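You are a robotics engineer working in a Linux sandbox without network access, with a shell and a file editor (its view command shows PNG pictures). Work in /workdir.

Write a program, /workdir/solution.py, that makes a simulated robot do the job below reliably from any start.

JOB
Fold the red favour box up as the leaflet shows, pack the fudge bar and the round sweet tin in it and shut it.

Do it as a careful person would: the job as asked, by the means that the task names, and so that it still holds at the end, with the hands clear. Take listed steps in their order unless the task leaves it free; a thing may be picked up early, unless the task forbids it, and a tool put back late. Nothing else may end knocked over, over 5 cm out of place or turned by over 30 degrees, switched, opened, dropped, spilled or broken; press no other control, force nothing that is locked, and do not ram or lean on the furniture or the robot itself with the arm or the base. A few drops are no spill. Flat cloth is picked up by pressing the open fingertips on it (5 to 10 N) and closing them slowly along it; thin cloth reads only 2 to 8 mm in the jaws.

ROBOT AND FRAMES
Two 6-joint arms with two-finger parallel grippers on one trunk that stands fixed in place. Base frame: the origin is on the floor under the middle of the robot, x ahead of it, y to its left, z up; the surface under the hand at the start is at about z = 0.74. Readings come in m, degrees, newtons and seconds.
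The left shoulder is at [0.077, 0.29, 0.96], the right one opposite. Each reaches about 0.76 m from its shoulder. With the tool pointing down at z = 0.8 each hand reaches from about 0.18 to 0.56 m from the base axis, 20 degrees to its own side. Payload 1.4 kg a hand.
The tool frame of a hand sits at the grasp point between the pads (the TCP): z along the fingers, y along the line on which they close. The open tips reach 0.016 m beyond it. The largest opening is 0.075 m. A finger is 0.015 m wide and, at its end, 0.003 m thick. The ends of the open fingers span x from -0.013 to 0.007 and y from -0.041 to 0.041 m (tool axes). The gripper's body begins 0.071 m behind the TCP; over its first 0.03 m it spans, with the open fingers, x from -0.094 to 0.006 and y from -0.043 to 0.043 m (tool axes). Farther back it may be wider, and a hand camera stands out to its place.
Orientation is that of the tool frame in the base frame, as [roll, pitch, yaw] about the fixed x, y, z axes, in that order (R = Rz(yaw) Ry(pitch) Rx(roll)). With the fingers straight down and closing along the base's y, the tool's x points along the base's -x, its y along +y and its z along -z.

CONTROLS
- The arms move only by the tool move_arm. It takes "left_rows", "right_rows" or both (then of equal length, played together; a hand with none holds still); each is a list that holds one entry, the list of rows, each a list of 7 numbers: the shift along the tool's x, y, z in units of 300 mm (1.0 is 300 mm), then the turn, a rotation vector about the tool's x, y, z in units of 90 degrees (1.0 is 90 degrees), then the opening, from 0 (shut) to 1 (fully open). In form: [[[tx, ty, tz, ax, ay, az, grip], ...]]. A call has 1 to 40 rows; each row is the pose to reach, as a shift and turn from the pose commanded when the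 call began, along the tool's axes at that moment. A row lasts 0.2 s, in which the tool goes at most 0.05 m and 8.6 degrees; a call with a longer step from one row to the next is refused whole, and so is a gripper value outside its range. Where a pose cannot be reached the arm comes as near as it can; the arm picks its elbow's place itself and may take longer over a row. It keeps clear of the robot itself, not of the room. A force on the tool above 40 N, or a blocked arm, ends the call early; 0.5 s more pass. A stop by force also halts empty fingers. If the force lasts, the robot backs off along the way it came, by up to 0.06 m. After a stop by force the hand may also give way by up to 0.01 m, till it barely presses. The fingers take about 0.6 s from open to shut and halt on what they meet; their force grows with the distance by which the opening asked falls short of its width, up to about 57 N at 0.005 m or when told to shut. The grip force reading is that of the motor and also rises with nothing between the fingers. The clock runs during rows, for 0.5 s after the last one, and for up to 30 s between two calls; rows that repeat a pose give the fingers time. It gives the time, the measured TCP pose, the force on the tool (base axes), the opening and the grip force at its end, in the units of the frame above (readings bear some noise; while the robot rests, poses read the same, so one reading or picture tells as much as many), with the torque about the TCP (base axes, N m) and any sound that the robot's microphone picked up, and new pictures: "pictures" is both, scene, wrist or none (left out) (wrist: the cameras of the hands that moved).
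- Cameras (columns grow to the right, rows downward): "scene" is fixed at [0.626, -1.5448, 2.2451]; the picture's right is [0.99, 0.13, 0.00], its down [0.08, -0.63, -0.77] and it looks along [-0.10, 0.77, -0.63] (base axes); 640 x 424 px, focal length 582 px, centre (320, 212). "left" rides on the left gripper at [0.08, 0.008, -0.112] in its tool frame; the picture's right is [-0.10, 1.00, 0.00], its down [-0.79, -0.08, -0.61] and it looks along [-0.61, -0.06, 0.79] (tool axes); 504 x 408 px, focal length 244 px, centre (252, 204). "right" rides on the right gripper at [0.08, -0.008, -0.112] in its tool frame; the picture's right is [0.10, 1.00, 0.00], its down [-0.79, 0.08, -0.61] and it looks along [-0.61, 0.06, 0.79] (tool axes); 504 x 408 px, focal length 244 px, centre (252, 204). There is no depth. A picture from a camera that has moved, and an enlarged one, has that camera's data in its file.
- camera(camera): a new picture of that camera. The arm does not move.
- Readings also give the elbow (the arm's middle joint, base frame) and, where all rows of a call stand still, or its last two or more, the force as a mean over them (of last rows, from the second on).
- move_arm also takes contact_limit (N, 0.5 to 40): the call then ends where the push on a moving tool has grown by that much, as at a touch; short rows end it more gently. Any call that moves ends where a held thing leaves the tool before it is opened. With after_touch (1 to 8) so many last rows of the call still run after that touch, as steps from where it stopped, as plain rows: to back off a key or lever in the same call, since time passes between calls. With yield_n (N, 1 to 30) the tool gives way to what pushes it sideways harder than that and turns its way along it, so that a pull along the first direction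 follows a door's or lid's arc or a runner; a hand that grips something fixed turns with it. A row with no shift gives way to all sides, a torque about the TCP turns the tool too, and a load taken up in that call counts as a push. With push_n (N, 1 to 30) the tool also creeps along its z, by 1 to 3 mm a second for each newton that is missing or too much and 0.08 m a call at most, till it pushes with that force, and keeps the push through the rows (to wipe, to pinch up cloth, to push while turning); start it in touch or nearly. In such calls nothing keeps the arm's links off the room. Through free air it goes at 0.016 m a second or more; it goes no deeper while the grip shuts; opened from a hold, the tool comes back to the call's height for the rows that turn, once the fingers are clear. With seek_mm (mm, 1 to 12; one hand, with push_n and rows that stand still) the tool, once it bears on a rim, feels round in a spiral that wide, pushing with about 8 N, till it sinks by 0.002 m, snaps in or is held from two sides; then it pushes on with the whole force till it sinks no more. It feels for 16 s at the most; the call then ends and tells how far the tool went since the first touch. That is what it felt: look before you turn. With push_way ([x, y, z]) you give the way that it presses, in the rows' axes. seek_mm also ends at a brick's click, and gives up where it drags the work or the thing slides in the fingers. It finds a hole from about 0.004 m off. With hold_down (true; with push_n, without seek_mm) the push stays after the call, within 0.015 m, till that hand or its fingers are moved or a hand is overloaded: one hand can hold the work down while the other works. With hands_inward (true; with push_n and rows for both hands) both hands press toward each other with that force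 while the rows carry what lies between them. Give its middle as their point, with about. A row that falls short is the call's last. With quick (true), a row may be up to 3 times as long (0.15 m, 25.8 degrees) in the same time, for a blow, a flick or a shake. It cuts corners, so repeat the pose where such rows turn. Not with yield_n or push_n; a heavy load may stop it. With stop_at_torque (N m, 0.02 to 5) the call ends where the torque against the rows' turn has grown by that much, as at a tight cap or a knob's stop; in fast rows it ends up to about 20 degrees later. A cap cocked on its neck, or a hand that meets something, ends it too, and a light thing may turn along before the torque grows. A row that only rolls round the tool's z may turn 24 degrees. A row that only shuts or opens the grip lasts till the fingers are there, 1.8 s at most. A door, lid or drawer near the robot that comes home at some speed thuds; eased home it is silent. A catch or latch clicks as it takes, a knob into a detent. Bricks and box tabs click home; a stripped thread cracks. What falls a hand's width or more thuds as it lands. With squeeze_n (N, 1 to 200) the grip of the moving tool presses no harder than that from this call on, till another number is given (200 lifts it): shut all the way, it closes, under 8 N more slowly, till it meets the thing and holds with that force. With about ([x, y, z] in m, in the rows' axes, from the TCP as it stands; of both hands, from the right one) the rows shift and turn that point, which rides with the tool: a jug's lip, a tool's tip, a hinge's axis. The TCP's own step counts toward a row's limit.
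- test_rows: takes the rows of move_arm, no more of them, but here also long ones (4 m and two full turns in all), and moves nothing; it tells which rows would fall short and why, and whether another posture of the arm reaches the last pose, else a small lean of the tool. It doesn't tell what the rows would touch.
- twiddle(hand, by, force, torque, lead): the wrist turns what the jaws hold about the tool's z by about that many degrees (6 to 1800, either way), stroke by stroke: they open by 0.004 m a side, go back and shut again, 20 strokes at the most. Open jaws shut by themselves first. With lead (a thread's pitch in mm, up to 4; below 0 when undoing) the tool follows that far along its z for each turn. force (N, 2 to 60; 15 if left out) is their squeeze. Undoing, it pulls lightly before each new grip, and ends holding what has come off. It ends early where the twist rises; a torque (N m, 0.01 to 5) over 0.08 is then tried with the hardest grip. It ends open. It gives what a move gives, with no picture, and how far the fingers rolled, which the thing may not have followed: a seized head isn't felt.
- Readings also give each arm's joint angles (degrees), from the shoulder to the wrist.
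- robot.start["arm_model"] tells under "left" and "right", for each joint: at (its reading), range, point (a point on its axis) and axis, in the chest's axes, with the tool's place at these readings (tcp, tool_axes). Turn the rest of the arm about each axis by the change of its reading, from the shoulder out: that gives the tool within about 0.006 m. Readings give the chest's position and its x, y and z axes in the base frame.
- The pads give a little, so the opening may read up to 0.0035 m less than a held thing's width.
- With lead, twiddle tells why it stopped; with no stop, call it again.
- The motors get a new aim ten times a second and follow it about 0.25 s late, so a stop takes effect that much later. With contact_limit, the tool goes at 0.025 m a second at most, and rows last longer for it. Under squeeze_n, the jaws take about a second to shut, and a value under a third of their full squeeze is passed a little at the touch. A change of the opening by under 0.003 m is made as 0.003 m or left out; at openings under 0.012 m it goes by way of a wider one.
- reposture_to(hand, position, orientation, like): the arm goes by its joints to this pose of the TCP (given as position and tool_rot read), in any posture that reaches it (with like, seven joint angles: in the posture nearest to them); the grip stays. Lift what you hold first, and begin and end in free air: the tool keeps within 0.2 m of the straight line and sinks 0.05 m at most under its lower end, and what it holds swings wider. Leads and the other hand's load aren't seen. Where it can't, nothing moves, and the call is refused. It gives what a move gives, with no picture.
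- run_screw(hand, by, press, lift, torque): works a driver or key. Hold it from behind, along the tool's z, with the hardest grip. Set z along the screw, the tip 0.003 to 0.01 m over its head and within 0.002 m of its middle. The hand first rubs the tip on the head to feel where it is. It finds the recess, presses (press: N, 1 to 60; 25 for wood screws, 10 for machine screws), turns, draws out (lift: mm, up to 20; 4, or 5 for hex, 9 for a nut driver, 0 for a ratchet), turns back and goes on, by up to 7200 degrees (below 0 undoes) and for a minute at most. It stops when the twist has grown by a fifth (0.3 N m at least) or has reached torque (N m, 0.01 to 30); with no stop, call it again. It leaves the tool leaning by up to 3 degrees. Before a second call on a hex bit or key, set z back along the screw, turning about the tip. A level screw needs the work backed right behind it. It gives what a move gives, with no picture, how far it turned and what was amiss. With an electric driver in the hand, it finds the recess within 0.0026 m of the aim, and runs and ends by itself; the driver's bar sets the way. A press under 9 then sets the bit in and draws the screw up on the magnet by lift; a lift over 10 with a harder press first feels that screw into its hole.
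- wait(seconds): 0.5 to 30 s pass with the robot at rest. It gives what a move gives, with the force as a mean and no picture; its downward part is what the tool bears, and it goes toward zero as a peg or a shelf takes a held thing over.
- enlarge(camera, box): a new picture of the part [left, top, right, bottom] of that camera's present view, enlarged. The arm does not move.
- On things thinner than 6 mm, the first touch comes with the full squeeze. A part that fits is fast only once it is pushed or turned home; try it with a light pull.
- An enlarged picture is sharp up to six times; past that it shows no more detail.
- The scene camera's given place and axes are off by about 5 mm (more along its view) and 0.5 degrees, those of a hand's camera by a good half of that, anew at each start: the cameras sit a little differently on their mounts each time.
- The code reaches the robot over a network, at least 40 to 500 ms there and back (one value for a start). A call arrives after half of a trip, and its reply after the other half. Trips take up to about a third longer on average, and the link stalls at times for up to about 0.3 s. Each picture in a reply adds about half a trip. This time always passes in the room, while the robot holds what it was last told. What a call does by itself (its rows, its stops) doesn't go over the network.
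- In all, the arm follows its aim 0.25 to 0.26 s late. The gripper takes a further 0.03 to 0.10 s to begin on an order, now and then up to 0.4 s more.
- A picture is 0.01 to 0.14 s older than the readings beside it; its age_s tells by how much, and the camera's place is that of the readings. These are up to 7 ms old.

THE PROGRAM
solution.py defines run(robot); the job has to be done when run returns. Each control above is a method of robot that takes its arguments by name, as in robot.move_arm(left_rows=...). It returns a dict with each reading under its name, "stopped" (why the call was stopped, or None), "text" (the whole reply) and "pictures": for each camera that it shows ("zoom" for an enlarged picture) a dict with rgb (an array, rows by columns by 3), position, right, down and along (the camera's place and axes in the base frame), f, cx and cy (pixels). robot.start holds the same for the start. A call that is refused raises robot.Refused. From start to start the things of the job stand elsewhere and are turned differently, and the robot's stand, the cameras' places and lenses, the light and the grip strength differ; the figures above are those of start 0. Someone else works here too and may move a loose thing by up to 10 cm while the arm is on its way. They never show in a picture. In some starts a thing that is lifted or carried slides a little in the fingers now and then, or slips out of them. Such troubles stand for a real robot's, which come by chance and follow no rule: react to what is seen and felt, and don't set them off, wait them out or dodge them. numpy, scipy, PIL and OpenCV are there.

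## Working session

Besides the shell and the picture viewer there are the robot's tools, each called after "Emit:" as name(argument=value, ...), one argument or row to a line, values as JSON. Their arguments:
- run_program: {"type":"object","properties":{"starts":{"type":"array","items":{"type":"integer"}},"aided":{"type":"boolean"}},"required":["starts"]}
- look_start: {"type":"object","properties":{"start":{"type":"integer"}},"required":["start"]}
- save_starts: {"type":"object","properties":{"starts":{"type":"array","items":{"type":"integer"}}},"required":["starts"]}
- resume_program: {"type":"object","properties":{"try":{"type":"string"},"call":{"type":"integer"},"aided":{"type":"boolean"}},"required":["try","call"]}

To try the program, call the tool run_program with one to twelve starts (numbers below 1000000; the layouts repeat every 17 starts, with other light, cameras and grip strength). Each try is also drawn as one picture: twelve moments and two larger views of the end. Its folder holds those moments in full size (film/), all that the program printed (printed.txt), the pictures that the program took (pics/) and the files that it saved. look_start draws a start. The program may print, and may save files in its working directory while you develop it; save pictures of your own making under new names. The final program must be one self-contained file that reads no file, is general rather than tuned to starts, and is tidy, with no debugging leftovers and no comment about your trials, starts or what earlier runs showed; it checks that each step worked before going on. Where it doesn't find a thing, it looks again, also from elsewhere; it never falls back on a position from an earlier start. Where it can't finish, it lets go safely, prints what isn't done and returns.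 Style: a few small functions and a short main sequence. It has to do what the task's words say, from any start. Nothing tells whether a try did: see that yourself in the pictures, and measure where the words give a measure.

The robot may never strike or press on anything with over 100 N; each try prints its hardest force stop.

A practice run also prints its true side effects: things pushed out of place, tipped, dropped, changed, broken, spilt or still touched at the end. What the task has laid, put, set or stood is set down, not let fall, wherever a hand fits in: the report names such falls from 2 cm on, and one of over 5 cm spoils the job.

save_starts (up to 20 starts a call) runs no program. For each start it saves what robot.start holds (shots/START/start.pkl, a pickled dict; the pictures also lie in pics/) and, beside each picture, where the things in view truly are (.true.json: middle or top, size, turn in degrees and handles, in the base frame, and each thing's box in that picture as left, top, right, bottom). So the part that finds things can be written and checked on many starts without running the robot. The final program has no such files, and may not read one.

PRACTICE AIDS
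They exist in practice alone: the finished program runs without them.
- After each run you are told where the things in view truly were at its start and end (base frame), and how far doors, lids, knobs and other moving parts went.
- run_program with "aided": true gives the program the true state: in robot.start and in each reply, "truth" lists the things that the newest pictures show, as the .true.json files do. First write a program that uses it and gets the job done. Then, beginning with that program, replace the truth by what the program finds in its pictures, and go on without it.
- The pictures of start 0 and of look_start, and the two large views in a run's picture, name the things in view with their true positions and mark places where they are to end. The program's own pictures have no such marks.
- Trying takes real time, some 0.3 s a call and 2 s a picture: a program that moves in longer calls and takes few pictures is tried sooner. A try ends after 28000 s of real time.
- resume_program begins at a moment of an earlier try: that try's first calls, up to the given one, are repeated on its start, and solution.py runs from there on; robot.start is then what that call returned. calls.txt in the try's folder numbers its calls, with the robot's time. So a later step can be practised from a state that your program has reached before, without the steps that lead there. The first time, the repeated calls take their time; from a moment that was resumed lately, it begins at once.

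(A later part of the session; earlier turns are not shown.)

Emit:
run_program(
  starts=[5],
  aided=true,
)

```text
start 5: the program ran to its end; ended at 30 s after 30 calls; force stops 0; side effects: favour right board is still touched; picture: runs/004_start5/film.png
truly, at the start (base frame, m): red favour box middle [0.261, 0.248, 0.741], turned -32.0 degrees; fudge bar middle [0.459, -0.063, 0.758], turned -174.0 degrees; red favour box inside top [0.263, 0.252, 0.743], turned -32.0 degrees; round sweet tin middle [0.463, -0.168, 0.759], turned -178.0 degrees; red favour box back wall middle [0.313, 0.333, 0.741], turned to -0.0 degrees (shut 90.0, open 0.0); red favour box right outer wall middle [0.381, 0.174, 0.741], turned to 0.0 degrees (shut 90.0, open 0.0); red favour box right back ear middle [0.427, 0.26, 0.741], turned to 0.0 degrees (shut 90.0, open 0.0); red favour box front wall middle [0.209, 0.164, 0.741], turned to 0.0 degrees (shut 90.0, open 0.0); red favour box right wall top middle [0.411, 0.155, 0.741], turned to 0.0 degrees (shut 90.0, open 0.0); red favour box right front ear middle [0.324, 0.094, 0.741], turned to -0.0 degrees (shut 90.0, open 0.0); red favour box right inner wall middle [0.441, 0.136, 0.741], turned to 0.0 degrees (shut 90.0, open 0.0); red favour box lid middle [0.364, 0.415, 0.741], turned to 0.0 degrees (shut 90.0, open 0.0); red favour box left outer wall middle [0.141, 0.323, 0.741], turned to 0.0 degrees (shut 90.0, open 0.0); red favour box left back ear middle [0.198, 0.402, 0.741], turned to 0.0 degrees (shut 90.0, open 0.0); red favour box right lid wing middle [0.468, 0.352, 0.741], turned to 0.0 degrees (shut 90.0, open 0.0); water jug middle [0.425, -0.665, 0.865], turned 135.0 degrees
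truly, at the end (base frame, m): red favour box middle [0.261, 0.248, 0.741], turned -32.0 degrees; fudge bar middle [0.461, -0.094, 0.758], turned -169.0 degrees; red favour box inside top [0.263, 0.252, 0.743], turned -32.0 degrees; round sweet tin middle [0.463, -0.168, 0.759], turned -178.0 degrees; sweets parts board middle [0.461, -0.113, 0.744], turned -178.0 degrees; red favour box right front ear middle [0.324, 0.094, 0.741], turned to -0.0 degrees (shut 90.0, open 0.0); red favour box right inner wall middle [0.441, 0.136, 0.741], turned to 0.0 degrees (shut 90.0, open 0.0); red favour box right wall top middle [0.411, 0.155, 0.741], turned to 0.0 degrees (shut 90.0, open 0.0); red favour box right outer wall middle [0.381, 0.174, 0.741], turned to 0.0 degrees (shut 90.0, open 0.0); red favour box back wall middle [0.313, 0.333, 0.741], turned to -0.0 degrees (shut 90.0, open 0.0); red favour box front wall middle [0.209, 0.164, 0.741], turned to 0.0 degrees (shut 90.0, open 0.0); red favour box right back ear middle [0.427, 0.26, 0.741], turned to 0.0 degrees (shut 90.0, open 0.0); red favour box lid middle [0.364, 0.415, 0.741], turned to 0.0 degrees (shut 90.0, open 0.0); red favour box left outer wall middle [0.141, 0.323, 0.741], turned to 0.0 degrees (shut 90.0, open 0.0); red favour box left back ear middle [0.198, 0.402, 0.741], turned to 0.0 degrees (shut 90.0, open 0.0); red favour box right lid wing middle [0.468, 0.352, 0.741], turned to 0.0 degrees (shut 90.0, open 0.0)
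truly, parts that move: red favour box back wall turns from 90 (shut) to 0 (open) degrees: -0 at the start, -0 to -0 on the way, -0 at the end; red favour box right outer wall turns from 90 (shut) to 0 (open) degrees: 0 at the start, 0 to 0 on the way, 0 at the end; red favour box right back ear turns from 90 (shut) to 0 (open) degrees: 0 at the start, 0 to 0 on the way, 0 at the end; red favour box front wall turns from 90 (shut) to 0 (open) degrees: 0 at the start, 0 to 0 on the way, 0 at the end; red favour box right wall top turns from 90 (shut) to 0 (open) degrees: 0 at the start, 0 to 0 on the way, 0 at the end; red favour box right front ear turns from 90 (shut) to 0 (open) degrees: -0 at the start, -0 to -0 on the way, -0 at the end; red favour box right inner wall turns from 90 (shut) to 0 (open) degrees: 0 at the start, 0 to 0 on the way, 0 at the end; red favour box lid turns from 90 (shut) to 0 (open) degrees: 0 at the start, 0 to 0 on the way, 0 at the end
.248, 0.741] -32.0 0 bw:-0 fw:0 lbe:0 low:0 l:0 rbe:0 rfe:-0 riw:0 rlw:0 row:0 rwt:0
24 0.74 r pos [0.3746, -0.0822, 0.7533] m-c [-5.4 -2.2 13.3 -0.2  1.5  0.5] F [2.2, 1.1, 25.3] w 0.0 [0.261, 0.248, 0.741] -32.0 0 bw:-0 fw:0 lbe:0 low:0 l:0 rbe:0 rfe:-0 riw:0 rlw:0 row:0 rwt:0
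25 0.75 r pos [0.3769, -0.0808, 0.7556] m-c [-3.1 -0.8  5.6  0.2  1.   0.5] F [2.9, 1.1, 11.2] w 0.0 [0.261, 0.248, 0.741] -32.0 0 bw:-0 fw:0 lbe:0 low:0 l:0 rbe:0 rfe:-0 riw:0 rlw:0 row:0 rwt:0
26 0.76 r pos [0.3778, -0.0803, 0.7581] m-c [-2.2 -0.3 -1.9  0.3  0.6  0.5] F [2.0, 2.2, -1.0] w 0.0 [0.261, 0.248, 0.741] -32.0 0 bw:-0 fw:0 lbe:0 low:0 l:0 rbe:0 rfe:-0 riw:0 rlw:0 row:0 rwt:0
27 0.77 r pos [0.3796, -0.0792, 0.7675] m-c [-0.4  0.8 -2.5  0.6 -0.   0.6] F [2.3, 1.5, -1.1] w 0.0 [0.261, 0.248, 0.741] -32.0 0 bw:-0 fw:0 lbe:0 low:0 l:0 rbe:0 rfe:-0 riw:0 rlw:0 row:0 rwt:0
28 0.78 r pos [0.3797, -0.0791, 0.7764] m-c [-0.3  0.9 -3.6  0.5  0.   0.6] F [1.0, -0.5, -0.8] w 0.0 [0.261, 0.248, 0.741] -32.0 0 bw:-0 fw:0 lbe:0 low:0 l:0 rbe:0 rfe:-0 riw:0 rlw:0 row:0 rwt:0
STOP stopped in row 2 (right hand): the force on the tool changed by as much as was asked; the commanded pose now lies on the row's line, as far along as the tool got
29 0.78 r pos [0.3787, -0.0795, 0.7589] m-c [0. 0. 0. 0. 0. 0.] F [-2.6, -1.2, 0.1] w 0.0 [0.261, 0.248, 0.741] -32.0 0 bw:-0 fw:0 lbe:0 low:0 l:0 rbe:0 rfe:-0 riw:0 rlw:0 row:0 rwt:0
clock: 29.7
left_position: [0.3086, 0.2462, 1.0143]
left_tool_rot: [-179.4, 0.3, 179.6]
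left_ft_force: [-0.3, -0.1, -1.0]
left_torque: [-0.03, 0.04, 0.02]
left_gripper_width: 0.075
left_grip_force: 0.1
left_joint angles: [10.2, 5.6, 0.0, 90.8, 83.2, 89.5, 9.8]
left_elbow: [0.1048, 0.2919, 1.223]
right_position: [0.3787, -0.0795, 0.7589]
right_tool_rot: [179.5, -0.5, -165.4]
right_ft_force: [-2.6, -1.2, 0.1]
right_torque: [0.0, -0.04, -0.02]
right_gripper_width: 0.0
right_grip_force: 41.8
right_joint angles: [32.4, 48.5, 0.0, 87.9, 43.9, 89.4, 17.8]
right_elbow: [0.2441, -0.183, 1.1349]
right joints allow a turn about the tool's z of: [100.0, -140.0]
chest position: [-0.0, 0.0, 0.96]
chest axes: [[1.0, 0.0, 0.0], [0.0, 1.0, 0.0], [0.0, 0.0, 1.0]]
stopped in row 2 (right hand): the force on the tool changed by as much as was asked; the commanded pose now lies on the row's line, as far along as the tool got
right hand would fall short: row 2 (row 2: joint 4 at its end (1 is at the shoulder); short by 0.506 m and 0.0 degrees; no clear posture reaches the last pose from here)
```

```bash
cd /workdir; W=150 dev/last.sh 3 0.8 | grep -v '^left_\|^chest\|elbow\|torque'
```

```text
/workdir/runs/004_start5
[ 0.4577 -0.2064  0.8967]
1  r pos [0.4572, -0.2075, 0.8974] m-c [-0.5 -1.1  0.7  0.2  0.1  1.4] F [-2.8, -0.8, -0.7] w 0.075 [0.261, 0.248, 0.741] -32.0 0 bw:-0 fw:0 lbe:0 low
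clock: 1.2
right_position: [0.4572, -0.2075, 0.8974]
right_tool_rot: [179.8, 0.0, -164.6]
right_ft_force: [-2.8, -0.8, -0.7]
right_gripper_width: 0.075
right_grip_force: 0.0
right_joint angles: [13.3, 42.9, 0.0, 64.4, 72.7, 89.8, -2.1]
4  r pos [0.4542, -0.2079, 0.8949] m-c [-3.5 -1.5 -1.8 -0.1  0.7 -2. ] F [3.7, 0.4, -0.4] w 0.075 [0.261, 0.248, 0.741] -32.0 0 bw:-0 fw:0 lbe:0 low:0
clock: 5.1
right_position: [0.4542, -0.2079, 0.8949]
right_tool_rot: [179.3, 0.1, -78.0]
right_ft_force: [3.7, 0.4, -0.4]
right_gripper_width: 0.075
right_grip_force: 0.0
right_joint angles: [19.3, 32.8, 0.0, 81.7, 66.2, 89.8, -82.7]
right joints allow a turn about the tool's z of: [210.0, -30.0]
7  r pos [0.456, -0.2075, 0.8951] m-c [-1.7 -1.1 -1.6  0.1  0.5 -0.7] F [2.7, 1.2, -0.1] w 0.0 [0.261, 0.248, 0.741] -32.0 0 bw:-0 fw:0 lbe:0 low:0 l:
clock: 7.6
right_position: [0.456, -0.2075, 0.8951]
right_tool_rot: [179.5, 0.2, -76.7]
right_ft_force: [2.7, 1.2, -0.1]
right_mean force: [2.04, 0.75, -0.24]
right_gripper_width: 0.0
right_grip_force: 42.2
right_joint angles: [19.2, 32.7, 0.0, 81.7, 66.0, 89.8, -84.1]
right joints allow a turn about the tool's z of: [210.0, -30.0]
10  r pos [0.4592, -0.2065, 0.8966] m-c [ 1.5 -0.1 -0.1  0.3 -0.3  1.9] F [0.3, 0.8, 0.7] w 0.0 [0.261, 0.248, 0.741] -32.0 0 bw:-0 fw:0 lbe:0 low:0 l
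12  r pos [0.3781, -0.0804, 0.8012] m-c [-1.9 -0.4  1.2  0.3  0.4  1. ] F [-0.3, -0.6, 1.3] w 0.0 [0.261, 0.248, 0.741] -32.0 0 bw:-0 fw:0 lbe:0 low:0
13 0.78 r pos [0.3778, -0.0805, 0.7808] m-c [-2.2 -0.5  0.8  0.1  0.7  0.7] F [0.0, 0.7, 0.9] w 0.0 [0.261, 0.248, 0.741] -32.0 0 bw:-0 fw:0 lbe:0 low
14 0.77 r pos [0.3789, -0.0798, 0.7717] m-c [-1.1  0.2  1.7  0.3  0.4  0.6] F [-0.5, 0.5, 0.9] w 0.0 [0.261, 0.248, 0.741] -32.0 0 bw:-0 fw:0 lbe:0 lo
15 0.765 r pos [0.3788, -0.0796, 0.767] m-c [-1.2  0.4  2.   0.3  0.3  0.6] F [0.8, -0.2, 0.9] w 0.0 [0.261, 0.248, 0.741] -32.0 0 bw:-0 fw:0 lbe:0 lo
16 0.76 r pos [0.3791, -0.0795, 0.7623] m-c [-0.9  0.5  2.3  0.3  0.3  0.6] F [-0.5, 0.0, 1.2] w 0.0 [0.261, 0.248, 0.741] -32.0 0 bw:-0 fw:0 lbe:0 lo
17 0.755 r pos [0.3784, -0.0801, 0.7579] m-c [-1.6 -0.1  2.9  0.3  0.4  0.6] F [-3.4, -0.9, 4.3] w 0.0 [0.261, 0.248, 0.741] -32.0 0 bw:-0 fw:0 lbe:0 
18 0.75 r pos [0.3772, -0.0809, 0.7564] m-c [-2.8 -0.9  6.4  0.2  0.6  0.6] F [-1.0, 0.1, 9.8] w 0.0 [0.261, 0.248, 0.741] -32.0 0 bw:-0 fw:0 lbe:0 lo
19 0.745 r pos [0.3767, -0.081, 0.755] m-c [-3.3 -1.  10.   0.1  0.9  0.6] F [-1.9, -1.4, 16.6] w 0.0 [0.261, 0.248, 0.741] -32.0 0 bw:-0 fw:0 lbe:0 l
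21 0.74 r pos [0.3763, -0.0813, 0.7542] m-c [-3.7 -1.3 14.2  0.   1.1  0.5] F [-0.4, 0.3, 26.3] w 0.0 [0.261, 0.248, 0.741] -32.0 0 bw:-0 fw:0 lbe:0 l
22 0.735 r pos [0.3737, -0.0828, 0.7511] m-c [-6.3 -2.8 16.1 -0.5  1.9  0.5] F [-0.3, -0.3, 30.6] w 0.0 [0.261, 0.248, 0.741] -32.0 0 bw:-0 fw:0 lbe:0
23 0.73 r pos [0.3725, -0.0834, 0.7487] m-c [-7.5 -3.4 18.7 -0.7  2.2  0.5] F [0.3, 0.2, 34.8] w 0.0 [0.261, 0.248, 0.741] -32.0 0 bw:-0 fw:0 lbe:0 lo
24 0.74 r pos [0.3746, -0.0822, 0.7533] m-c [-5.4 -2.2 13.3 -0.2  1.5  0.5] F [2.2, 1.1, 25.3] w 0.0 [0.261, 0.248, 0.741] -32.0 0 bw:-0 fw:0 lbe:0 lo
25 0.75 r pos [0.3769, -0.0808, 0.7556] m-c [-3.1 -0.8  5.6  0.2  1.   0.5] F [2.9, 1.1, 11.2] w 0.0 [0.261, 0.248, 0.741] -32.0 0 bw:-0 fw:0 lbe:0 lo
26 0.76 r pos [0.3778, -0.0803, 0.7581] m-c [-2.2 -0.3 -1.9  0.3  0.6  0.5] F [2.0, 2.2, -1.0] w 0.0 [0.261, 0.248, 0.741] -32.0 0 bw:-0 fw:0 lbe:0 lo
27 0.77 r pos [0.3796, -0.0792, 0.7675] m-c [-0.4  0.8 -2.5  0.6 -0.   0.6] F [2.3, 1.5, -1.1] w 0.0 [0.261, 0.248, 0.741] -32.0 0 bw:-0 fw:0 lbe:0 lo
28 0.78 r pos [0.3797, -0.0791, 0.7764] m-c [-0.3  0.9 -3.6  0.5  0.   0.6] F [1.0, -0.5, -0.8] w 0.0 [0.261, 0.248, 0.741] -32.0 0 bw:-0 fw:0 lbe:0 l
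STOP stopped in row 2 (right hand): the force on the tool changed by as much as was asked; the commanded pose now lies on the row's line, as far along
29 0.78 r pos [0.3787, -0.0795, 0.7589] m-c [0. 0. 0. 0. 0. 0.] F [-2.6, -1.2, 0.1] w 0.0 [0.261, 0.248, 0.741] -32.0 0 bw:-0 fw:0 lbe:0 low:0 l:0 rbe
clock: 29.7
right_position: [0.3787, -0.0795, 0.7589]
right_tool_rot: [179.5, -0.5, -165.4]
right_ft_force: [-2.6, -1.2, 0.1]
right_gripper_width: 0.0
right_grip_force: 41.8
right_joint angles: [32.4, 48.5, 0.0, 87.9, 43.9, 89.4, 17.8]
right joints allow a turn about the tool's z of: [100.0, -140.0]
stopped in row 2 (right hand): the force on the tool changed by as much as was asked; the commanded pose now lies on the row's line, as far along as t
right hand would fall short: row 2 (row 2: joint 4 at its end (1 is at the shoulder); short by 0.506 m and 0.0 degrees; no clear posture reaches the l
```

View /workdir/pics/z.png

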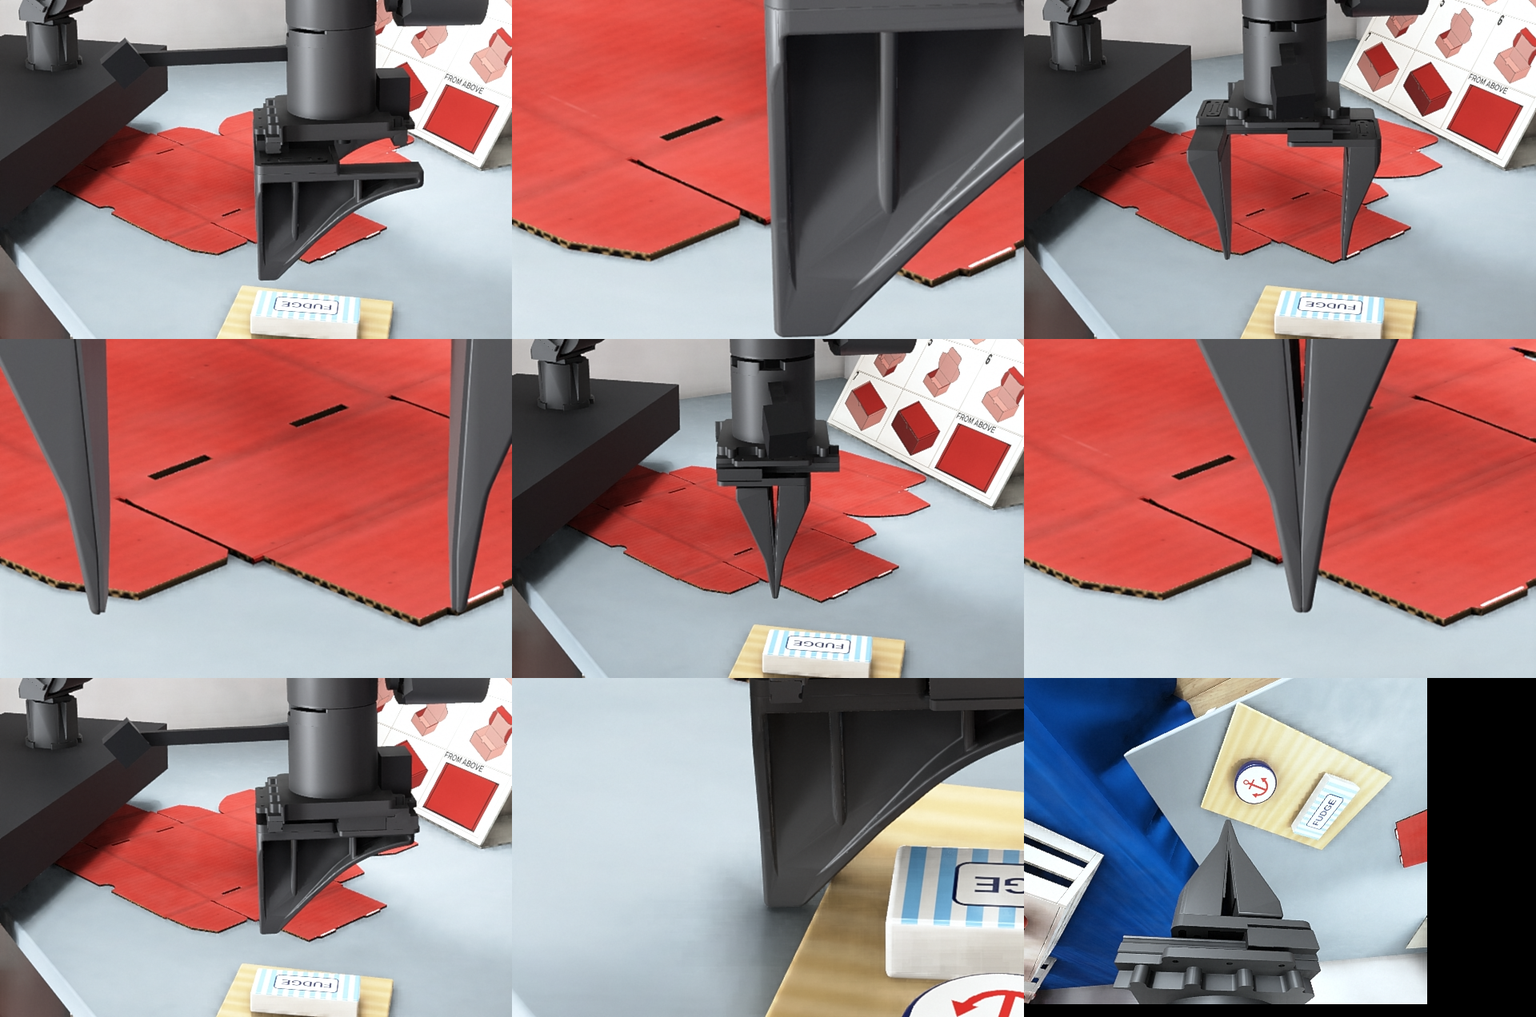

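```bash
cd /workdir; cat >> dev/lib0.py <<'E'
_log=open('log.txt','w')
import builtins
def print(*a): builtins.print(*a,file=_log,flush=True)
def at(p,R,pt): return pose(np.array(p)-R@np.array(pt),R)
def touch(b,h,T,depth=0.02,press=0.003):
    b.go(h,pose([0,0,-depth])@T,contact_limit=4)
    C=T.copy();C[2,3]=b.meas(h)[2,3];b.cmd[h]=C
    b.go(h,pose([0,0,-press])@C)
    return b.cmd[h][2,3]-T[2,3]
E
sed -i 's#\$d/printed.txt#$d/log.txt#' dev/last.sh
cat > dev/e2.py <<'E'
def run(robot):
    b=Bot(robot);B=b.box();L,R='left','right'
    T=B@at([0.06,0.0,0.003],tool([0,0,-1],[0,-1,0]),[0,0,0.016])
    T=B@at([0.03,0.0,0.003],tool([0,0,-1],[0,1,0]),[0,0,0.016])
    b.repose(L,pose([0,0,0.08])@T);b.go(L,pose([0,0,0.015])@T,grip=0.6);touch(b,L,T,press=0.008);b.show(L)
    Rr=tool([-1,0,-1],[0,-1,0]);print(Rr)
    pt=[0,0.0385*(-1 if Rr[2,1]>0 else 1),0.016]
    P=lambda x,z,Rr=Rr:B@at([x,0,z],Rr,pt)
    b.repose(R,P(0.265,0.08));b.go(R,P(0.265,0.015));dz=touch(b,R,P(0.265,0));b.show(R,dz)
    E=(B@[0.244,0,0.01,1])[:3]
    b.zoom(E,0.04,'z0')
    for x in [0.255,0.245,0.235,0.225]:
        b.go(R,P(x,dz),step=0.005);b.show(R,x)
    b.zoom(E,0.04,'z1')
    for a in [3,6,10,20,30,15,45,30,60,40,20,75,90,70,50,110,130,110,90,70]:
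        t=np.radians(a);r=0.117 if a<=20 else 0.11
        al=np.radians(min(100,45+max(0,a-30)*0.7))
        b.go(R,P(0.108+r*np.cos(t),dz+r*np.sin(t),tool([-np.cos(al),0,-np.sin(al)],[0,-1,0])),step=0.012);b.show(R,a)
        if a==10:b.zoom(E,0.04,'z2')
        if a in(45,75,130):b.zoom((B@[0.12,0,0.06,1])[:3],0.12,f'z{a}')
E
cat dev/lib0.py dev/e2.py > solution.py
```

```text
(no output)
```

Emit:
run_program(
  starts=[4],
  aided=true,
)

```text
start 4: the program crashed; ended at 5 s after 5 calls; force stops 0; side effects: favour is still touched; picture: runs/005_start4/film.png
truly, at the start (base frame, m): red favour box middle [0.262, 0.148, 0.741], turned -34.0 degrees; fudge bar middle [0.612, -0.092, 0.758], turned -109.0 degrees; red favour box inside top [0.265, 0.151, 0.743], turned -34.0 degrees; round sweet tin middle [0.708, -0.133, 0.759], turned -113.0 degrees; red favour box back wall middle [0.318, 0.23, 0.741], turned to -0.0 degrees (shut 90.0, open 0.0); red favour box front wall middle [0.207, 0.066, 0.741], turned to 0.0 degrees (shut 90.0, open 0.0); red favour box right outer wall middle [0.379, 0.068, 0.741], turned to 0.0 degrees (shut 90.0, open 0.0); red favour box right back ear middle [0.429, 0.153, 0.741], turned to 0.0 degrees (shut 90.0, open 0.0); red favour box left outer wall middle [0.146, 0.227, 0.741], turned to 0.0 degrees (shut 90.0, open 0.0); red favour box left back ear middle [0.206, 0.305, 0.741], turned to 0.0 degrees (shut 90.0, open 0.0); red favour box lid middle [0.373, 0.31, 0.741], turned to -0.0 degrees (shut 90.0, open 0.0); red favour box right wall top middle [0.409, 0.048, 0.741], turned to 0.0 degrees (shut 90.0, open 0.0); red favour box right front ear middle [0.319, -0.009, 0.741], turned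 to -0.0 degrees (shut 90.0, open 0.0); red favour box left wall top middle [0.116, 0.247, 0.741], turned to 0.0 degrees (shut 90.0, open 0.0); red favour box left front ear middle [0.096, 0.143, 0.741], turned to -0.0 degrees (shut 90.0, open 0.0); red favour box right lid wing middle [0.474, 0.243, 0.741], turned to 0.0 degrees (shut 90.0, open 0.0)
truly, at the end (base frame, m): red favour box middle [0.263, 0.148, 0.741], turned -34.0 degrees; fudge bar middle [0.612, -0.092, 0.758], turned -109.0 degrees; red favour box inside top [0.265, 0.151, 0.743], turned -34.0 degrees; round sweet tin middle [0.708, -0.133, 0.759], turned -113.0 degrees; red favour box back wall middle [0.318, 0.23, 0.741], turned to 0.0 degrees (shut 90.0, open 0.0); red favour box front wall middle [0.207, 0.066, 0.741], turned to 0.0 degrees (shut 90.0, open 0.0); red favour box right outer wall middle [0.379, 0.068, 0.741], turned to 0.0 degrees (shut 90.0, open 0.0); red favour box right back ear middle [0.429, 0.153, 0.741], turned to 0.0 degrees (shut 90.0, open 0.0); red favour box right front ear middle [0.319, -0.009, 0.741], turned to 0.0 degrees (shut 90.0, open 0.0); red favour box right wall top middle [0.409, 0.048, 0.741], turned to -0.0 degrees (shut 90.0, open 0.0); red favour box left outer wall middle [0.146, 0.227, 0.741], turned to 0.0 degrees (shut 90.0, open 0.0); red favour box right inner wall middle [0.438, 0.028, 0.742], turned to -0.0 degrees (shut 90.0, open 0.0); red favour box left back ear middle [0.206, 0.305, 0.742], turned to 0.0 degrees (shut 90.0, open 0.0); red favour box left front ear middle [0.096, 0.143, 0.742], turned to 0.0 degrees (shut 90.0, open 0.0); red favour box lid middle [0.373, 0.31, 0.742], turned to -0.0 degrees (shut 90.0, open 0.0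); red favour box right lid wing middle [0.474, 0.243, 0.742], turned to 0.0 degrees (shut 90.0, open 0.0)
truly, parts that move: red favour box back wall turns from 90 (shut) to 0 (open) degrees: -0 at the start, -0 to -0 on the way, 0 at the end; red favour box front wall turns from 90 (shut) to 0 (open) degrees: 0 at the start, 0 to 0 on the way, 0 at the end; red favour box right outer wall turns from 90 (shut) to 0 (open) degrees: 0 at the start, 0 to 0 on the way, 0 at the end; red favour box right back ear turns from 90 (shut) to 0 (open) degrees: 0 at the start, 0 to 0 on the way, 0 at the end; red favour box left outer wall turns from 90 (shut) to 0 (open) degrees: 0 at the start, 0 to 0 on the way, 0 at the end; red favour box left back ear turns from 90 (shut) to 0 (open) degrees: 0 at the start, 0 to 0 on the way, 0 at the end; red favour box lid turns from 90 (shut) to 0 (open) degrees: -0 at the start, -0 to -0 on the way, -0 at the end; red favour box right wall top turns from 90 (shut) to 0 (open) degrees: 0 at the start, 0 to 0 on the way, -0 at the end
Traceback (most recent call last):
  File "solution.py", line 79, in run
    b.repose(R,P(0.265,0.08));b.go(R,P(0.265,0.015));dz=touch(b,R,P(0.265,0));b.show(R,dz)
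    ~~~~~~~~^^^^^^^^^^^^^^^^^
  File "solution.py", line 35, in repose
    s.take(s.robot.reposture_to(hand=h,position=T[:3,3].tolist(),orientation=Rot.from_matrix(T[:3,:3]).as_euler('xyz',degrees=True).tolist()))
           ~~~~~~~~~~~~~~~~~~~~^^^^^^^^^^^^^^^^^^^^^^^^^^^^^^^^^^^^^^^^^^^^^^^^^^^^^^^^^^^^^^^^^^^^^^^^^^^^^^^^^^^^^^^^^^^^^^^^^^^^^^^^^^^^^^
Refused: it found no way there; nothing moved
```

```bash
cd /workdir; dev/last.sh 3 0.7 | sed 's/ [a-z]*:-\?0\b//g'
```

```text
/workdir/runs/005_start4
STOP stopped in row 1 (left hand): the force on the tool changed by as much as was asked; the commanded pose now lies on the row's line, as far along as the tool got
4  l pos [0.2857, 0.1324, 0.7605] m-c [-1.2  1.2  5.9  0.4  0.4  0.3] F [-6.5, -1.1, 25.4] w 0.0446 [0.263, 0.148, 0.741] -34.0 0
[[ 0.     -0.7071 -0.7071]
 [-1.      0.      0.    ]
 [ 0.      0.7071 -0.7071]]
```

```bash
cd /workdir; cat >> dev/lib0.py <<'E'
def joints(h,T):
    W=(T@[-0.044,0,-0.1663,1])[:3]-[0.06,0.3 if h=='left' else -0.3,0.96]
    az=np.degrees(np.arctan2(W[1],W[0]))
    phi,b,c=Rot.from_matrix(rot('z',-az)@T[:3,:3]).as_euler('YXZ',degrees=True)
    phi=(phi+30)%360-30
    r=np.hypot(*W[:2])-0.02-0.074*np.sin(np.radians(phi));z=W[2]-0.074*np.cos(np.radians(phi))
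    d=np.hypot(r,z);L1,L2=0.264,0.25224
    e=np.arccos(np.clip((d*d-L1*L1-L2*L2)/(2*L1*L2),-1,1))
    q2=np.degrees(np.arctan2(r,z)-np.arctan2(L2*np.sin(e),L1+L2*np.cos(e)));q4=np.degrees(e)+13.76
    return np.array([az,q2,q4,phi-q2-q4,b,c,(L1+L2-d)*1000])
E
cd dev; python3 - <<'E'
import os
os.chdir('/tmp')
exec(open('/workdir/dev/lib0.py').read().replace('def print(','def pr2('))
print(joints('right',pose([0.4542, -0.2079, 0.8949],rot('xyz',[179.3, 0.1, -78.0]))))
B=pose([0.262,0.148,0.74],rot('z',-34))
for sx in (1,-1):
    Rr=tool([-1,0,-1],[0,sx,0]);pt=[0,0.0385*(-1 if Rr[2,1]>0 else 1),0.016]
    for z in (0.08,0): print(joints('right',B@at([0.265,0,z],Rr,pt)).round())
E
for g in osmesa egl glfw; do MUJOCO_GL=$g python3 -c "
import mujoco,time
print(mujoco.__version__)
m=mujoco.MjModel.from_xml_string('<mujoco><worldbody><light/><geom size=\"1\"/></worldbody></mujoco>');d=mujoco.MjData(m);mujoco.mj_forward(m,d)
r=mujoco.Renderer(m,408,504);t=time.time();r.update_scene(d);r.render();print('$g ok',time.time()-t)" 2>&1 | tail -2 | cut -c1-200; done
```

```text
[ 19.2626  32.8085  81.6045  66.2687  -0.1877 -82.7391  87.8162]
[ 23.  81.  14. 113. -36. 138. -29.]
[ 23.  90.  14. 105. -36. 138. -23.]
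[  28.   82.   14.  109.  -39.  -37. -101.]
[ 28.  90.  14. 102. -39. -37. -95.]
                                        ^^^^^^^^^^^^^^^^
AttributeError: 'NoneType' object has no attribute 'glGetError'
                         ^^^^^^^^^^^^^^^^^^^^^^^^^^^^^^
AttributeError: 'NoneType' object has no attribute 'eglQueryString'
mujoco.FatalError: an OpenGL platform library has not been loaded into this process, this most likely means that a valid OpenGL context has not been created before mjr_makeContext was called
3.10.0
```

```bash
cd /workdir/dev; cat > dry.py <<'E'
import sys,os,numpy as np
sys.path.insert(0,'/workdir/dev')
from util import start,truth
from scipy.spatial.transform import Rotation as Rot
os.makedirs('/tmp/dry',exist_ok=True);os.chdir('/tmp/dry')
G={};exec(open('/workdir/solution.py').read(),G)
class M:
    def __init__(s,n):
        s.start=start(n);s.start['truth']=list(truth(n).values());s.r=dict(s.start);s.n=0
        s.T={h:G['pose'](s.r[h+'_position'],G['rot']('xyz',s.r[h+'_tool_rot'])) for h in('left','right')}
    def set(s,h,T):
        s.T[h]=T;s.r[h+'_position']=T[:3,3].round(4).tolist();s.r[h+'_tool_rot']=Rot.from_matrix(T[:3,:3]).as_euler('xyz',degrees=True).tolist()
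        q=G['joints'](h,T)
        if abs(q[3])>86 or abs(q[4])>86 or abs(q[5])>116 or q[6]<3 or q[2]>173: print('LIMIT call',s.n,h,T[:3,3].round(3),q.round())
    def reposture_to(s,hand,position,orientation):
        s.n+=1;s.set(hand,G['pose'](position,G['rot']('xyz',orientation)));return dict(s.r)
    def move_arm(s,left_rows=None,right_rows=None,**k):
        s.n+=1
        for h,rows in(('left',left_rows),('right',right_rows)):
            if rows:
                r=np.array(rows[0][-1]);s.set(h,s.T[h]@G['pose'](r[:3]*.3,Rot.from_rotvec(r[3:6]*90,degrees=True).as_matrix()))
        return dict(s.r)
    def enlarge(s,**k): s.n+=1;return {'pictures':{'zoom':s.start['pictures']['scene']}}
    def camera(s,**k): s.n+=1;return dict(s.r)
    def wait(s,**k): s.n+=1;return dict(s.r)
m=M(int(sys.argv[1]));G['run'](m);print('calls',m.n)
E
sed -i 's/tool(\[-1,0,-1\],\[0,-1,0\])/tool([-1,0,-1],[0,-1,0])/; s/at(\[0.03,0.0,0.003\],tool(\[0,0,-1\],\[0,1,0\])/at([-0.06,0.0,0.003],tool([0.3,0,-1],[-1,0,0])/; s/press=0.008/press=0.004/' e2.py; cat lib0.py e2.py > ../solution.py; python3 dry.py 14
```

```text
LIMIT call 28 right [0.39  0.088 0.848] [ 44.  76.  14.  84. -12.  26.  -0.]
LIMIT call 30 right [0.38  0.119 0.845] [ 49.  77.  14.  88.  -3.  31. -35.]
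LIMIT call 33 right [0.367 0.158 0.829] [ 56.  80.  14.  93.   8.  38. -85.]
LIMIT call 34 right [0.357 0.189 0.81 ] [  58.   82.   14.   91.    8.   41. -103.]
LIMIT call 36 right [0.367 0.158 0.829] [ 56.  80.  14.  93.   8.  38. -85.]
LIMIT call 37 right [0.38  0.119 0.845] [ 49.  77.  14.  88.  -3.  31. -35.]
calls 38
```

```bash
cd /workdir/dev; cat > e2.py <<'E'
def run(robot):
    b=Bot(robot);B=b.box();L,R='left','right'
    T=B@at([0.07,0.02,0.003],tool([-0.35,0.35,-1],[0.3,-1,0]),[0,0,0.016])
    b.repose(R,pose([0,0,0.08])@T);b.go(R,pose([0,0,0.015])@T,grip=0.0);touch(b,R,T,press=0.006);b.show(R)
    Rr=tool([1,0,-1],[0,-1,0])
    pt=[0,0.0385*(-1 if Rr[2,1]>0 else 1),0.016]
    P=lambda x,z,Rr=Rr:B@at([-x,0.0,z],Rr,pt)
    b.repose(L,P(0.265,0.08));b.go(L,P(0.265,0.015));dz=touch(b,L,P(0.265,0),press=0.001);b.show(L,dz)
    E=(B@[-0.244,0,0.01,1])[:3]
    b.zoom(E,0.05,'z0')
    for x in [0.255,0.245,0.235,0.225]:
        b.go(L,P(x,dz),step=0.005);b.show(L,x)
    b.zoom(E,0.05,'z1')
    for a in [3,6,10,20,30,15,45,30,60,40,20,75,90,70,50,110,130,110,90,70]:
        t=np.radians(a);r=0.117 if a<=20 else 0.11
        al=np.radians(min(80,45+max(0,a-30)*0.7))
        b.go(L,P(0.108+r*np.cos(t),dz+r*np.sin(t),tool([np.cos(al),0,-np.sin(al)],[0,-1,0])),step=0.02);b.show(L,a)
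        if a==10:b.zoom(E,0.05,'z2')
        if a in(45,75,130):b.zoom((B@[-0.12,0,0.06,1])[:3],0.14,f'z{a}')
E
cat lib0.py e2.py > ../solution.py; python3 dry.py 14
```

```text
calls 38
```

Emit:
run_program(
  starts=[14],
  aided=true,
)

```text
start 14: the program ran to its end; ended at 47 s after 38 calls; force stops 0; side effects: favour is still touched; picture: runs/006_start14/film.png
truly, at the start (base frame, m): red favour box middle [0.358, 0.186, 0.741], turned -72.0 degrees; fudge bar middle [0.646, -0.065, 0.758], turned -151.0 degrees; red favour box inside top [0.362, 0.187, 0.743], turned -72.0 degrees; round sweet tin middle [0.691, -0.16, 0.759], turned -155.0 degrees; red favour box front wall middle [0.264, 0.155, 0.741], turned to 0.0 degrees (shut 90.0, open 0.0); red favour box left outer wall middle [0.314, 0.32, 0.741], turned to 0.0 degrees (shut 90.0, open 0.0); red favour box left front ear middle [0.223, 0.284, 0.741], turned to -0.0 degrees (shut 90.0, open 0.0); red favour box back wall middle [0.452, 0.216, 0.741], turned to -0.0 degrees (shut 90.0, open 0.0); red favour box left wall top middle [0.303, 0.354, 0.741], turned to 0.0 degrees (shut 90.0, open 0.0); red favour box left back ear middle [0.409, 0.344, 0.741], turned to 0.0 degrees (shut 90.0, open 0.0); red favour box left inner wall middle [0.292, 0.387, 0.741], turned to 0.0 degrees (shut 90.0, open 0.0); red favour box right outer wall middle [0.402, 0.052, 0.741], turned to 0.0 degrees (shut 90.0, open 0.0); red favour box right front ear middle [0.307, 0.027, 0.741], turned to -0.0 degrees (shut 90.0, open 0.0); red favour box right back ear middle [0.493, 0.088, 0.741], turned to 0.0 degrees (shut 90.0, open 0.0); red favour box right wall top middle [0.413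, 0.017, 0.741], turned to 0.0 degrees (shut 90.0, open 0.0); red favour box lid middle [0.545, 0.247, 0.741], turned to 0.0 degrees (shut 90.0, open 0.0)
truly, at the end (base frame, m): red favour box middle [0.358, 0.186, 0.741], turned -72.0 degrees; fudge bar middle [0.646, -0.065, 0.758], turned -151.0 degrees; red favour box inside top [0.362, 0.187, 0.743], turned -72.0 degrees; round sweet tin middle [0.691, -0.16, 0.759], turned -155.0 degrees; red favour box right outer wall middle [0.402, 0.052, 0.741], turned to 0.0 degrees (shut 90.0, open 0.0); red favour box right wall top middle [0.413, 0.018, 0.741], turned to -0.0 degrees (shut 90.0, open 0.0); red favour box right back ear middle [0.493, 0.088, 0.742], turned to 0.0 degrees (shut 90.0, open 0.0); red favour box right front ear middle [0.307, 0.027, 0.741], turned to 0.0 degrees (shut 90.0, open 0.0); red favour box back wall middle [0.452, 0.217, 0.741], turned to 0.0 degrees (shut 90.0, open 0.0); red favour box right inner wall middle [0.424, -0.016, 0.741], turned to -0.0 degrees (shut 90.0, open 0.0); red favour box left outer wall middle [0.314, 0.32, 0.741], turned to -0.0 degrees (shut 90.0, open 0.0); red favour box front wall middle [0.264, 0.155, 0.741], turned to 0.0 degrees (shut 90.0, open 0.0); red favour box left wall top middle [0.303, 0.354, 0.741], turned to -0.0 degrees (shut 90.0, open 0.0); red favour box left inner wall middle [0.292, 0.388, 0.741], turned to 0.0 degrees (shut 90.0, open 0.0); red favour box left back ear middle [0.409, 0.345, 0.742], turned to -0.0 degrees (shut 90.0, open 0.0); red favour box left front ear middle [0.223, 0.284, 0.742], turned to -0.0 degrees (shut 90.0, open 0.0)
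truly, parts that move: red favour box front wall turns from 90 (shut) to 0 (open) degrees: 0 at the start, 0 to 0 on the way, 0 at the end; red favour box left outer wall turns from 90 (shut) to 0 (open) degrees: 0 at the start, 0 to 0 on the way, -0 at the end; red favour box left front ear turns from 90 (shut) to 0 (open) degrees: -0 at the start, -0 to -0 on the way, -0 at the end; red favour box back wall turns from 90 (shut) to 0 (open) degrees: -0 at the start, -0 to -0 on the way, 0 at the end; red favour box left wall top turns from 90 (shut) to 0 (open) degrees: 0 at the start, 0 to 0 on the way, -0 at the end; red favour box left back ear turns from 90 (shut) to 0 (open) degrees: 0 at the start, 0 to 0 on the way, -0 at the end; red favour box left inner wall turns from 90 (shut) to 0 (open) degrees: 0 at the start, 0 to 0 on the way, 0 at the end; red favour box right outer wall turns from 90 (shut) to 0 (open) degrees: 0 at the start, 0 to 0 on the way, 0 at the end
```

```bash
cd /workdir; dev/last.sh 3 0.7 | sed 's/ [a-z]*:-\?0\b//g'
```

```text
/workdir/runs/006_start14
STOP stopped in row 1 (right hand): the force on the tool changed by as much as was asked; the commanded pose now lies on the row's line, as far along as the tool got
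4  r pos [0.395, 0.1197, 0.767] m-c [-0.4  0.4  3.8  0.3  0.4  0.4] F [1.3, -0.7, 9.1] w 0.0 [0.358, 0.186, 0.741] -72.0 0
STOP stopped in row 1 (left hand): the force on the tool changed by as much as was asked; the commanded pose now lies on the row's line, as far along as the tool got
8 0.00706268042533309 l pos [0.2792, 0.422, 0.7865] m-c [-1.8 -0.9  0.9 -0.4  1.   0.2] F [-1.5, -1.2, 1.0] w 0.075 [0.358, 0.186, 0.741] -72.0 0
10 0.255 l pos [0.2795, 0.4186, 0.7853] m-c [-4.6  5.2 -0.3  1.3  1.1 -1.1] F [-0.4, 9.3, 9.0] w 0.0749 [0.358, 0.186, 0.741] -72.0 0
11 0.245 l pos [0.2781, 0.4145, 0.7835] m-c [-9.1 10.6 -2.1  3.3  2.2 -2. ] F [-2.6, 11.8, 13.3] w 0.075 [0.358, 0.186, 0.741] -72.0 0
12 0.235 l pos [0.2781, 0.4115, 0.7818] m-c [-12.2  17.1  -3.8   5.5   3.   -2.9] F [-4.0, 16.6, 20.1] w 0.075 [0.358, 0.186, 0.741] -72.0 0
13 0.225 l pos [0.2781, 0.409, 0.7796] m-c [-15.3  24.1  -6.    7.6   3.9  -3.6] F [-5.1, 21.3, 26.9] w 0.075 [0.358, 0.186, 0.741] -72.0 0
15 3 l pos [0.2898, 0.3911, 0.7871] m-c [-3.6  6.4 -4.6  2.5  0.6 -1.5] F [0.0, -2.1, 1.1] w 0.075 [0.358, 0.186, 0.741] -72.0 0
16 6 l pos [0.2931, 0.3864, 0.7944] m-c [-0.5  2.2 -3.4  0.8 -0.4 -0.6] F [0.9, 2.0, -1.9] w 0.075 [0.358, 0.186, 0.741] -72.0 0
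17 10 l pos [0.2935, 0.385, 0.8018] m-c [-0.4  1.8 -4.1  0.7 -0.3 -0.6] F [-0.2, 0.9, -1.6] w 0.075 [0.358, 0.186, 0.741] -72.0 0
19 20 l pos [0.2965, 0.3802, 0.8215] m-c [ 0.9  2.1 -4.1  0.9 -0.5 -0.6] F [-0.8, 1.2, -0.7] w 0.075 [0.358, 0.186, 0.741] -72.0 0
20 30 l pos [0.2991, 0.3674, 0.8372] m-c [-1.   3.2 -3.4  0.9 -0.5 -0.7] F [1.1, 1.4, -0.7] w 0.075 [0.358, 0.186, 0.741] -72.0 0
21 15 l pos [0.2943, 0.3797, 0.8195] m-c [-0.3 -1.4  3.6 -0.7  0.5  0.6] F [-0.5, -1.3, 0.1] w 0.075 [0.358, 0.186, 0.741] -72.0 0
22 45 l pos [0.3083, 0.3398, 0.8601] m-c [ 0.7 -1.3  0.3 -0.8 -0.8 -1. ] F [1.7, 2.5, -1.1] w 0.075 [0.358, 0.186, 0.741] -72.0 0
24 30 l pos [0.3, 0.3658, 0.8386] m-c [-0.1  1.6 -2.   1.3  0.6  0.5] F [-1.3, -1.2, 0.5] w 0.075 [0.358, 0.186, 0.741] -72.0 0
25 60 l pos [0.3158, 0.3118, 0.8723] m-c [-0.7 -2.  -0.3 -1.6 -0.7 -1.4] F [0.1, -0.5, -0.9] w 0.075 [0.358, 0.186, 0.741] -72.0 0
26 40 l pos [0.3042, 0.351, 0.8522] m-c [-0.7  1.6 -1.9  1.4  0.9  0.9] F [-1.7, -1.4, 0.6] w 0.075 [0.358, 0.186, 0.741] -72.0 0
27 20 l pos [0.2949, 0.3793, 0.8231] m-c [-0.7  1.2 -2.5  1.   0.7  0.5] F [-1.7, -2.6, 1.2] w 0.075 [0.358, 0.186, 0.741] -72.0 0
28 75 l pos [0.3275, 0.2807, 0.8778] m-c [ 1.3 -3.  -0.1 -1.3 -1.2 -1.6] F [0.3, -0.2, -0.9] w 0.075 [0.358, 0.186, 0.741] -72.0 0
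30 90 l pos [0.3365, 0.2532, 0.8817] m-c [ 1.  -2.1  2.2 -0.8 -0.8 -1.1] F [-2.2, -0.8, -0.2] w 0.075 [0.358, 0.186, 0.741] -72.0 0
31 70 l pos [0.322, 0.2937, 0.8776] m-c [-0.9 -0.2  0.6  0.9  1.   1.2] F [2.7, 0.8, 0.1] w 0.075 [0.358, 0.186, 0.741] -72.0 0
32 50 l pos [0.3106, 0.3338, 0.8647] m-c [ 0.2  1.4 -0.2  1.4  0.9  1.3] F [-2.6, -1.5, 0.0] w 0.075 [0.358, 0.186, 0.741] -72.0 0
33 110 l pos [0.3488, 0.2181, 0.8744] m-c [ 1.7 -1.4  1.5 -0.7 -0.7 -0.9] F [-2.3, -0.4, -0.5] w 0.075 [0.358, 0.186, 0.741] -72.0 0
34 130 l pos [0.3531, 0.1897, 0.8548] m-c [-4.2  1.6  1.  -0.1  0.6 -1. ] F [-2.6, 0.6, 0.6] w 0.075 [0.358, 0.186, 0.741] -72.0 0
36 110 l pos [0.3508, 0.2185, 0.872] m-c [ 3.7 -1.  -0.9  0.1 -0.7  0.7] F [3.3, -0.6, -0.4] w 0.075 [0.358, 0.186, 0.741] -72.0 0
37 90 l pos [0.3388, 0.2562, 0.8777] m-c [ 3.3  0.9 -1.8  0.5 -0.3  1. ] F [3.0, 0.0, -1.1] w 0.075 [0.358, 0.186, 0.741] -72.0 0
38 70 l pos [0.3232, 0.2952, 0.8776] m-c [0.3 1.3 0.6 0.9 0.7 1.2] F [2.3, 0.2, -0.6] w 0.075 [0.358, 0.186, 0.741] -72.0 0
```

View /workdir/pics/z.png

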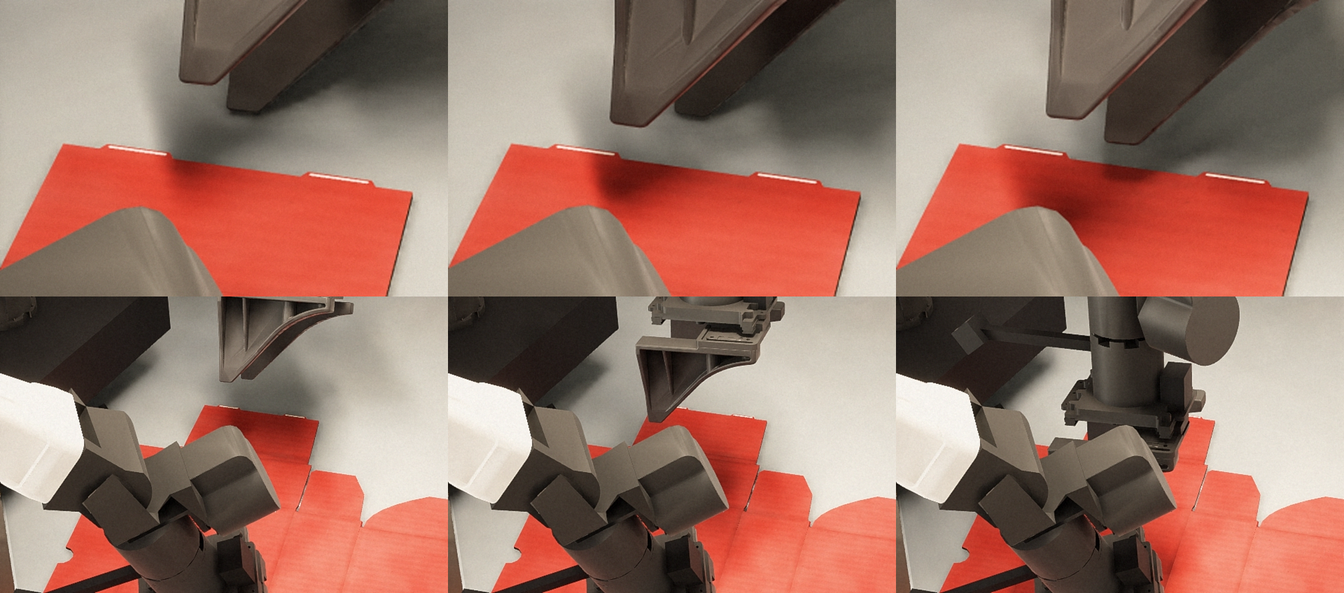

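```bash
cd /workdir/dev; python3 - <<'E'
s=open('lib0.py').read()
s=s.replace("print('STOP',r['stopped'])","print('STOP',r['stopped'][:70]) if 'as was asked' not in r['stopped'] else 0")
s=s.replace("""print(s.n,tag,h[0],'pos',s.r[h+'_position'],'m-c',diff(s.meas(h),s.cmd[h]),'F',s.r[h+'_ft_force'],'w',s.r[h+'_gripper_width'],s.angles())""",
"""Rb=s.box()[:3,:3];print(s.n,tag,h[0],'m-c',*(diff(s.meas(h),s.cmd[h])[:3]@Rb).round().astype(int),'F',*(s.r[h+'_ft_force']@Rb).round().astype(int),s.angles(),*[l for l in s.last.get('text','').split('\\n') if 'sound' in l or 'click' in l])""")
s=s.replace("if 'now' in x)","if abs(x.get('now',0))>0.6)").replace("""f"{b['centre']} {b['yaw']} {b['tilt']} \"""","""f"[{b['centre'][0]*1000:.0f} {b['centre'][1]*1000:.0f} {b['centre'][2]*1000-740:.0f} {b['yaw']:.0f} {b['tilt']}] \"""")
open('lib0.py','w').write(s)
E
cat > e3.py <<'E'
def run(robot):
    b=Bot(robot);B=b.box();L,R='left','right'
    T=B@at([0.075,0.03,0.003],tool([-0.35,0.35,-1],[0.3,-1,0]),[0,0,0.016])
    b.repose(R,pose([0,0,0.08])@T);b.go(R,pose([0,0,0.015])@T,grip=0.0);touch(b,R,T,press=0.01);b.show(R)
    Rr=tool([0,0.12,-1],[-1,0,0])
    pt=[0,0.0375*(-1 if Rr[2,1]>0 else 1),0.016]
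    P=lambda y,z,Rr=Rr:B@at([-0.045,-y,z],Rr,pt)
    b.repose(L,P(0.145,0.08));b.go(L,P(0.145,0.015));dz=touch(b,L,P(0.145,0),press=0.001);b.show(L,dz)
    E=(B@[-0.045,-0.13,0.01,1])[:3]
    for x in [0.138,0.133,0.128,0.124,0.12,0.116,0.112,0.108]:
        b.go(L,P(x,dz),step=0.005);b.show(L,x)
        if (b.r['left_ft_force']@B[:3,:3])[1]<-9:break
    b.take(robot.camera(camera='left'));Image.fromarray(b.last['pictures']['left']['rgb']).save('z1.png')
    for a in [5,10,20,30,45,60,75,90]:
        t=np.radians(a);r=0.065
        b.go(L,P(x-r+r*np.cos(t),dz+r*np.sin(t)),step=0.01);b.show(L,a)
        if a==30: b.take(robot.camera(camera='left'));Image.fromarray(b.last['pictures']['left']['rgb']).save('z2.png')
    b.go(L,P(0.15,0.07));b.show(L,'off')
    b.go(L,P(0.15,dz+0.004));b.show(L,'low')
    for a in [30,60,90,120,150]:
        t=np.radians(np.linspace(10,a,8));r=0.045
        b.path(L,[P(0.0665+r*np.cos(u),dz+r*np.sin(u)) for u in t]);b.show(L,a)
        b.path(L,[P(0.0665+r*np.cos(u),dz+r*np.sin(u)) for u in t[::-1]]+[P(0.14,dz+0.005)]);b.show(L,'back')
    b.take(robot.wait(seconds=5));b.show(L,'wait')
E
cat lib0.py e3.py > ../solution.py; python3 dry.py 14
```

```text
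calls 39
```

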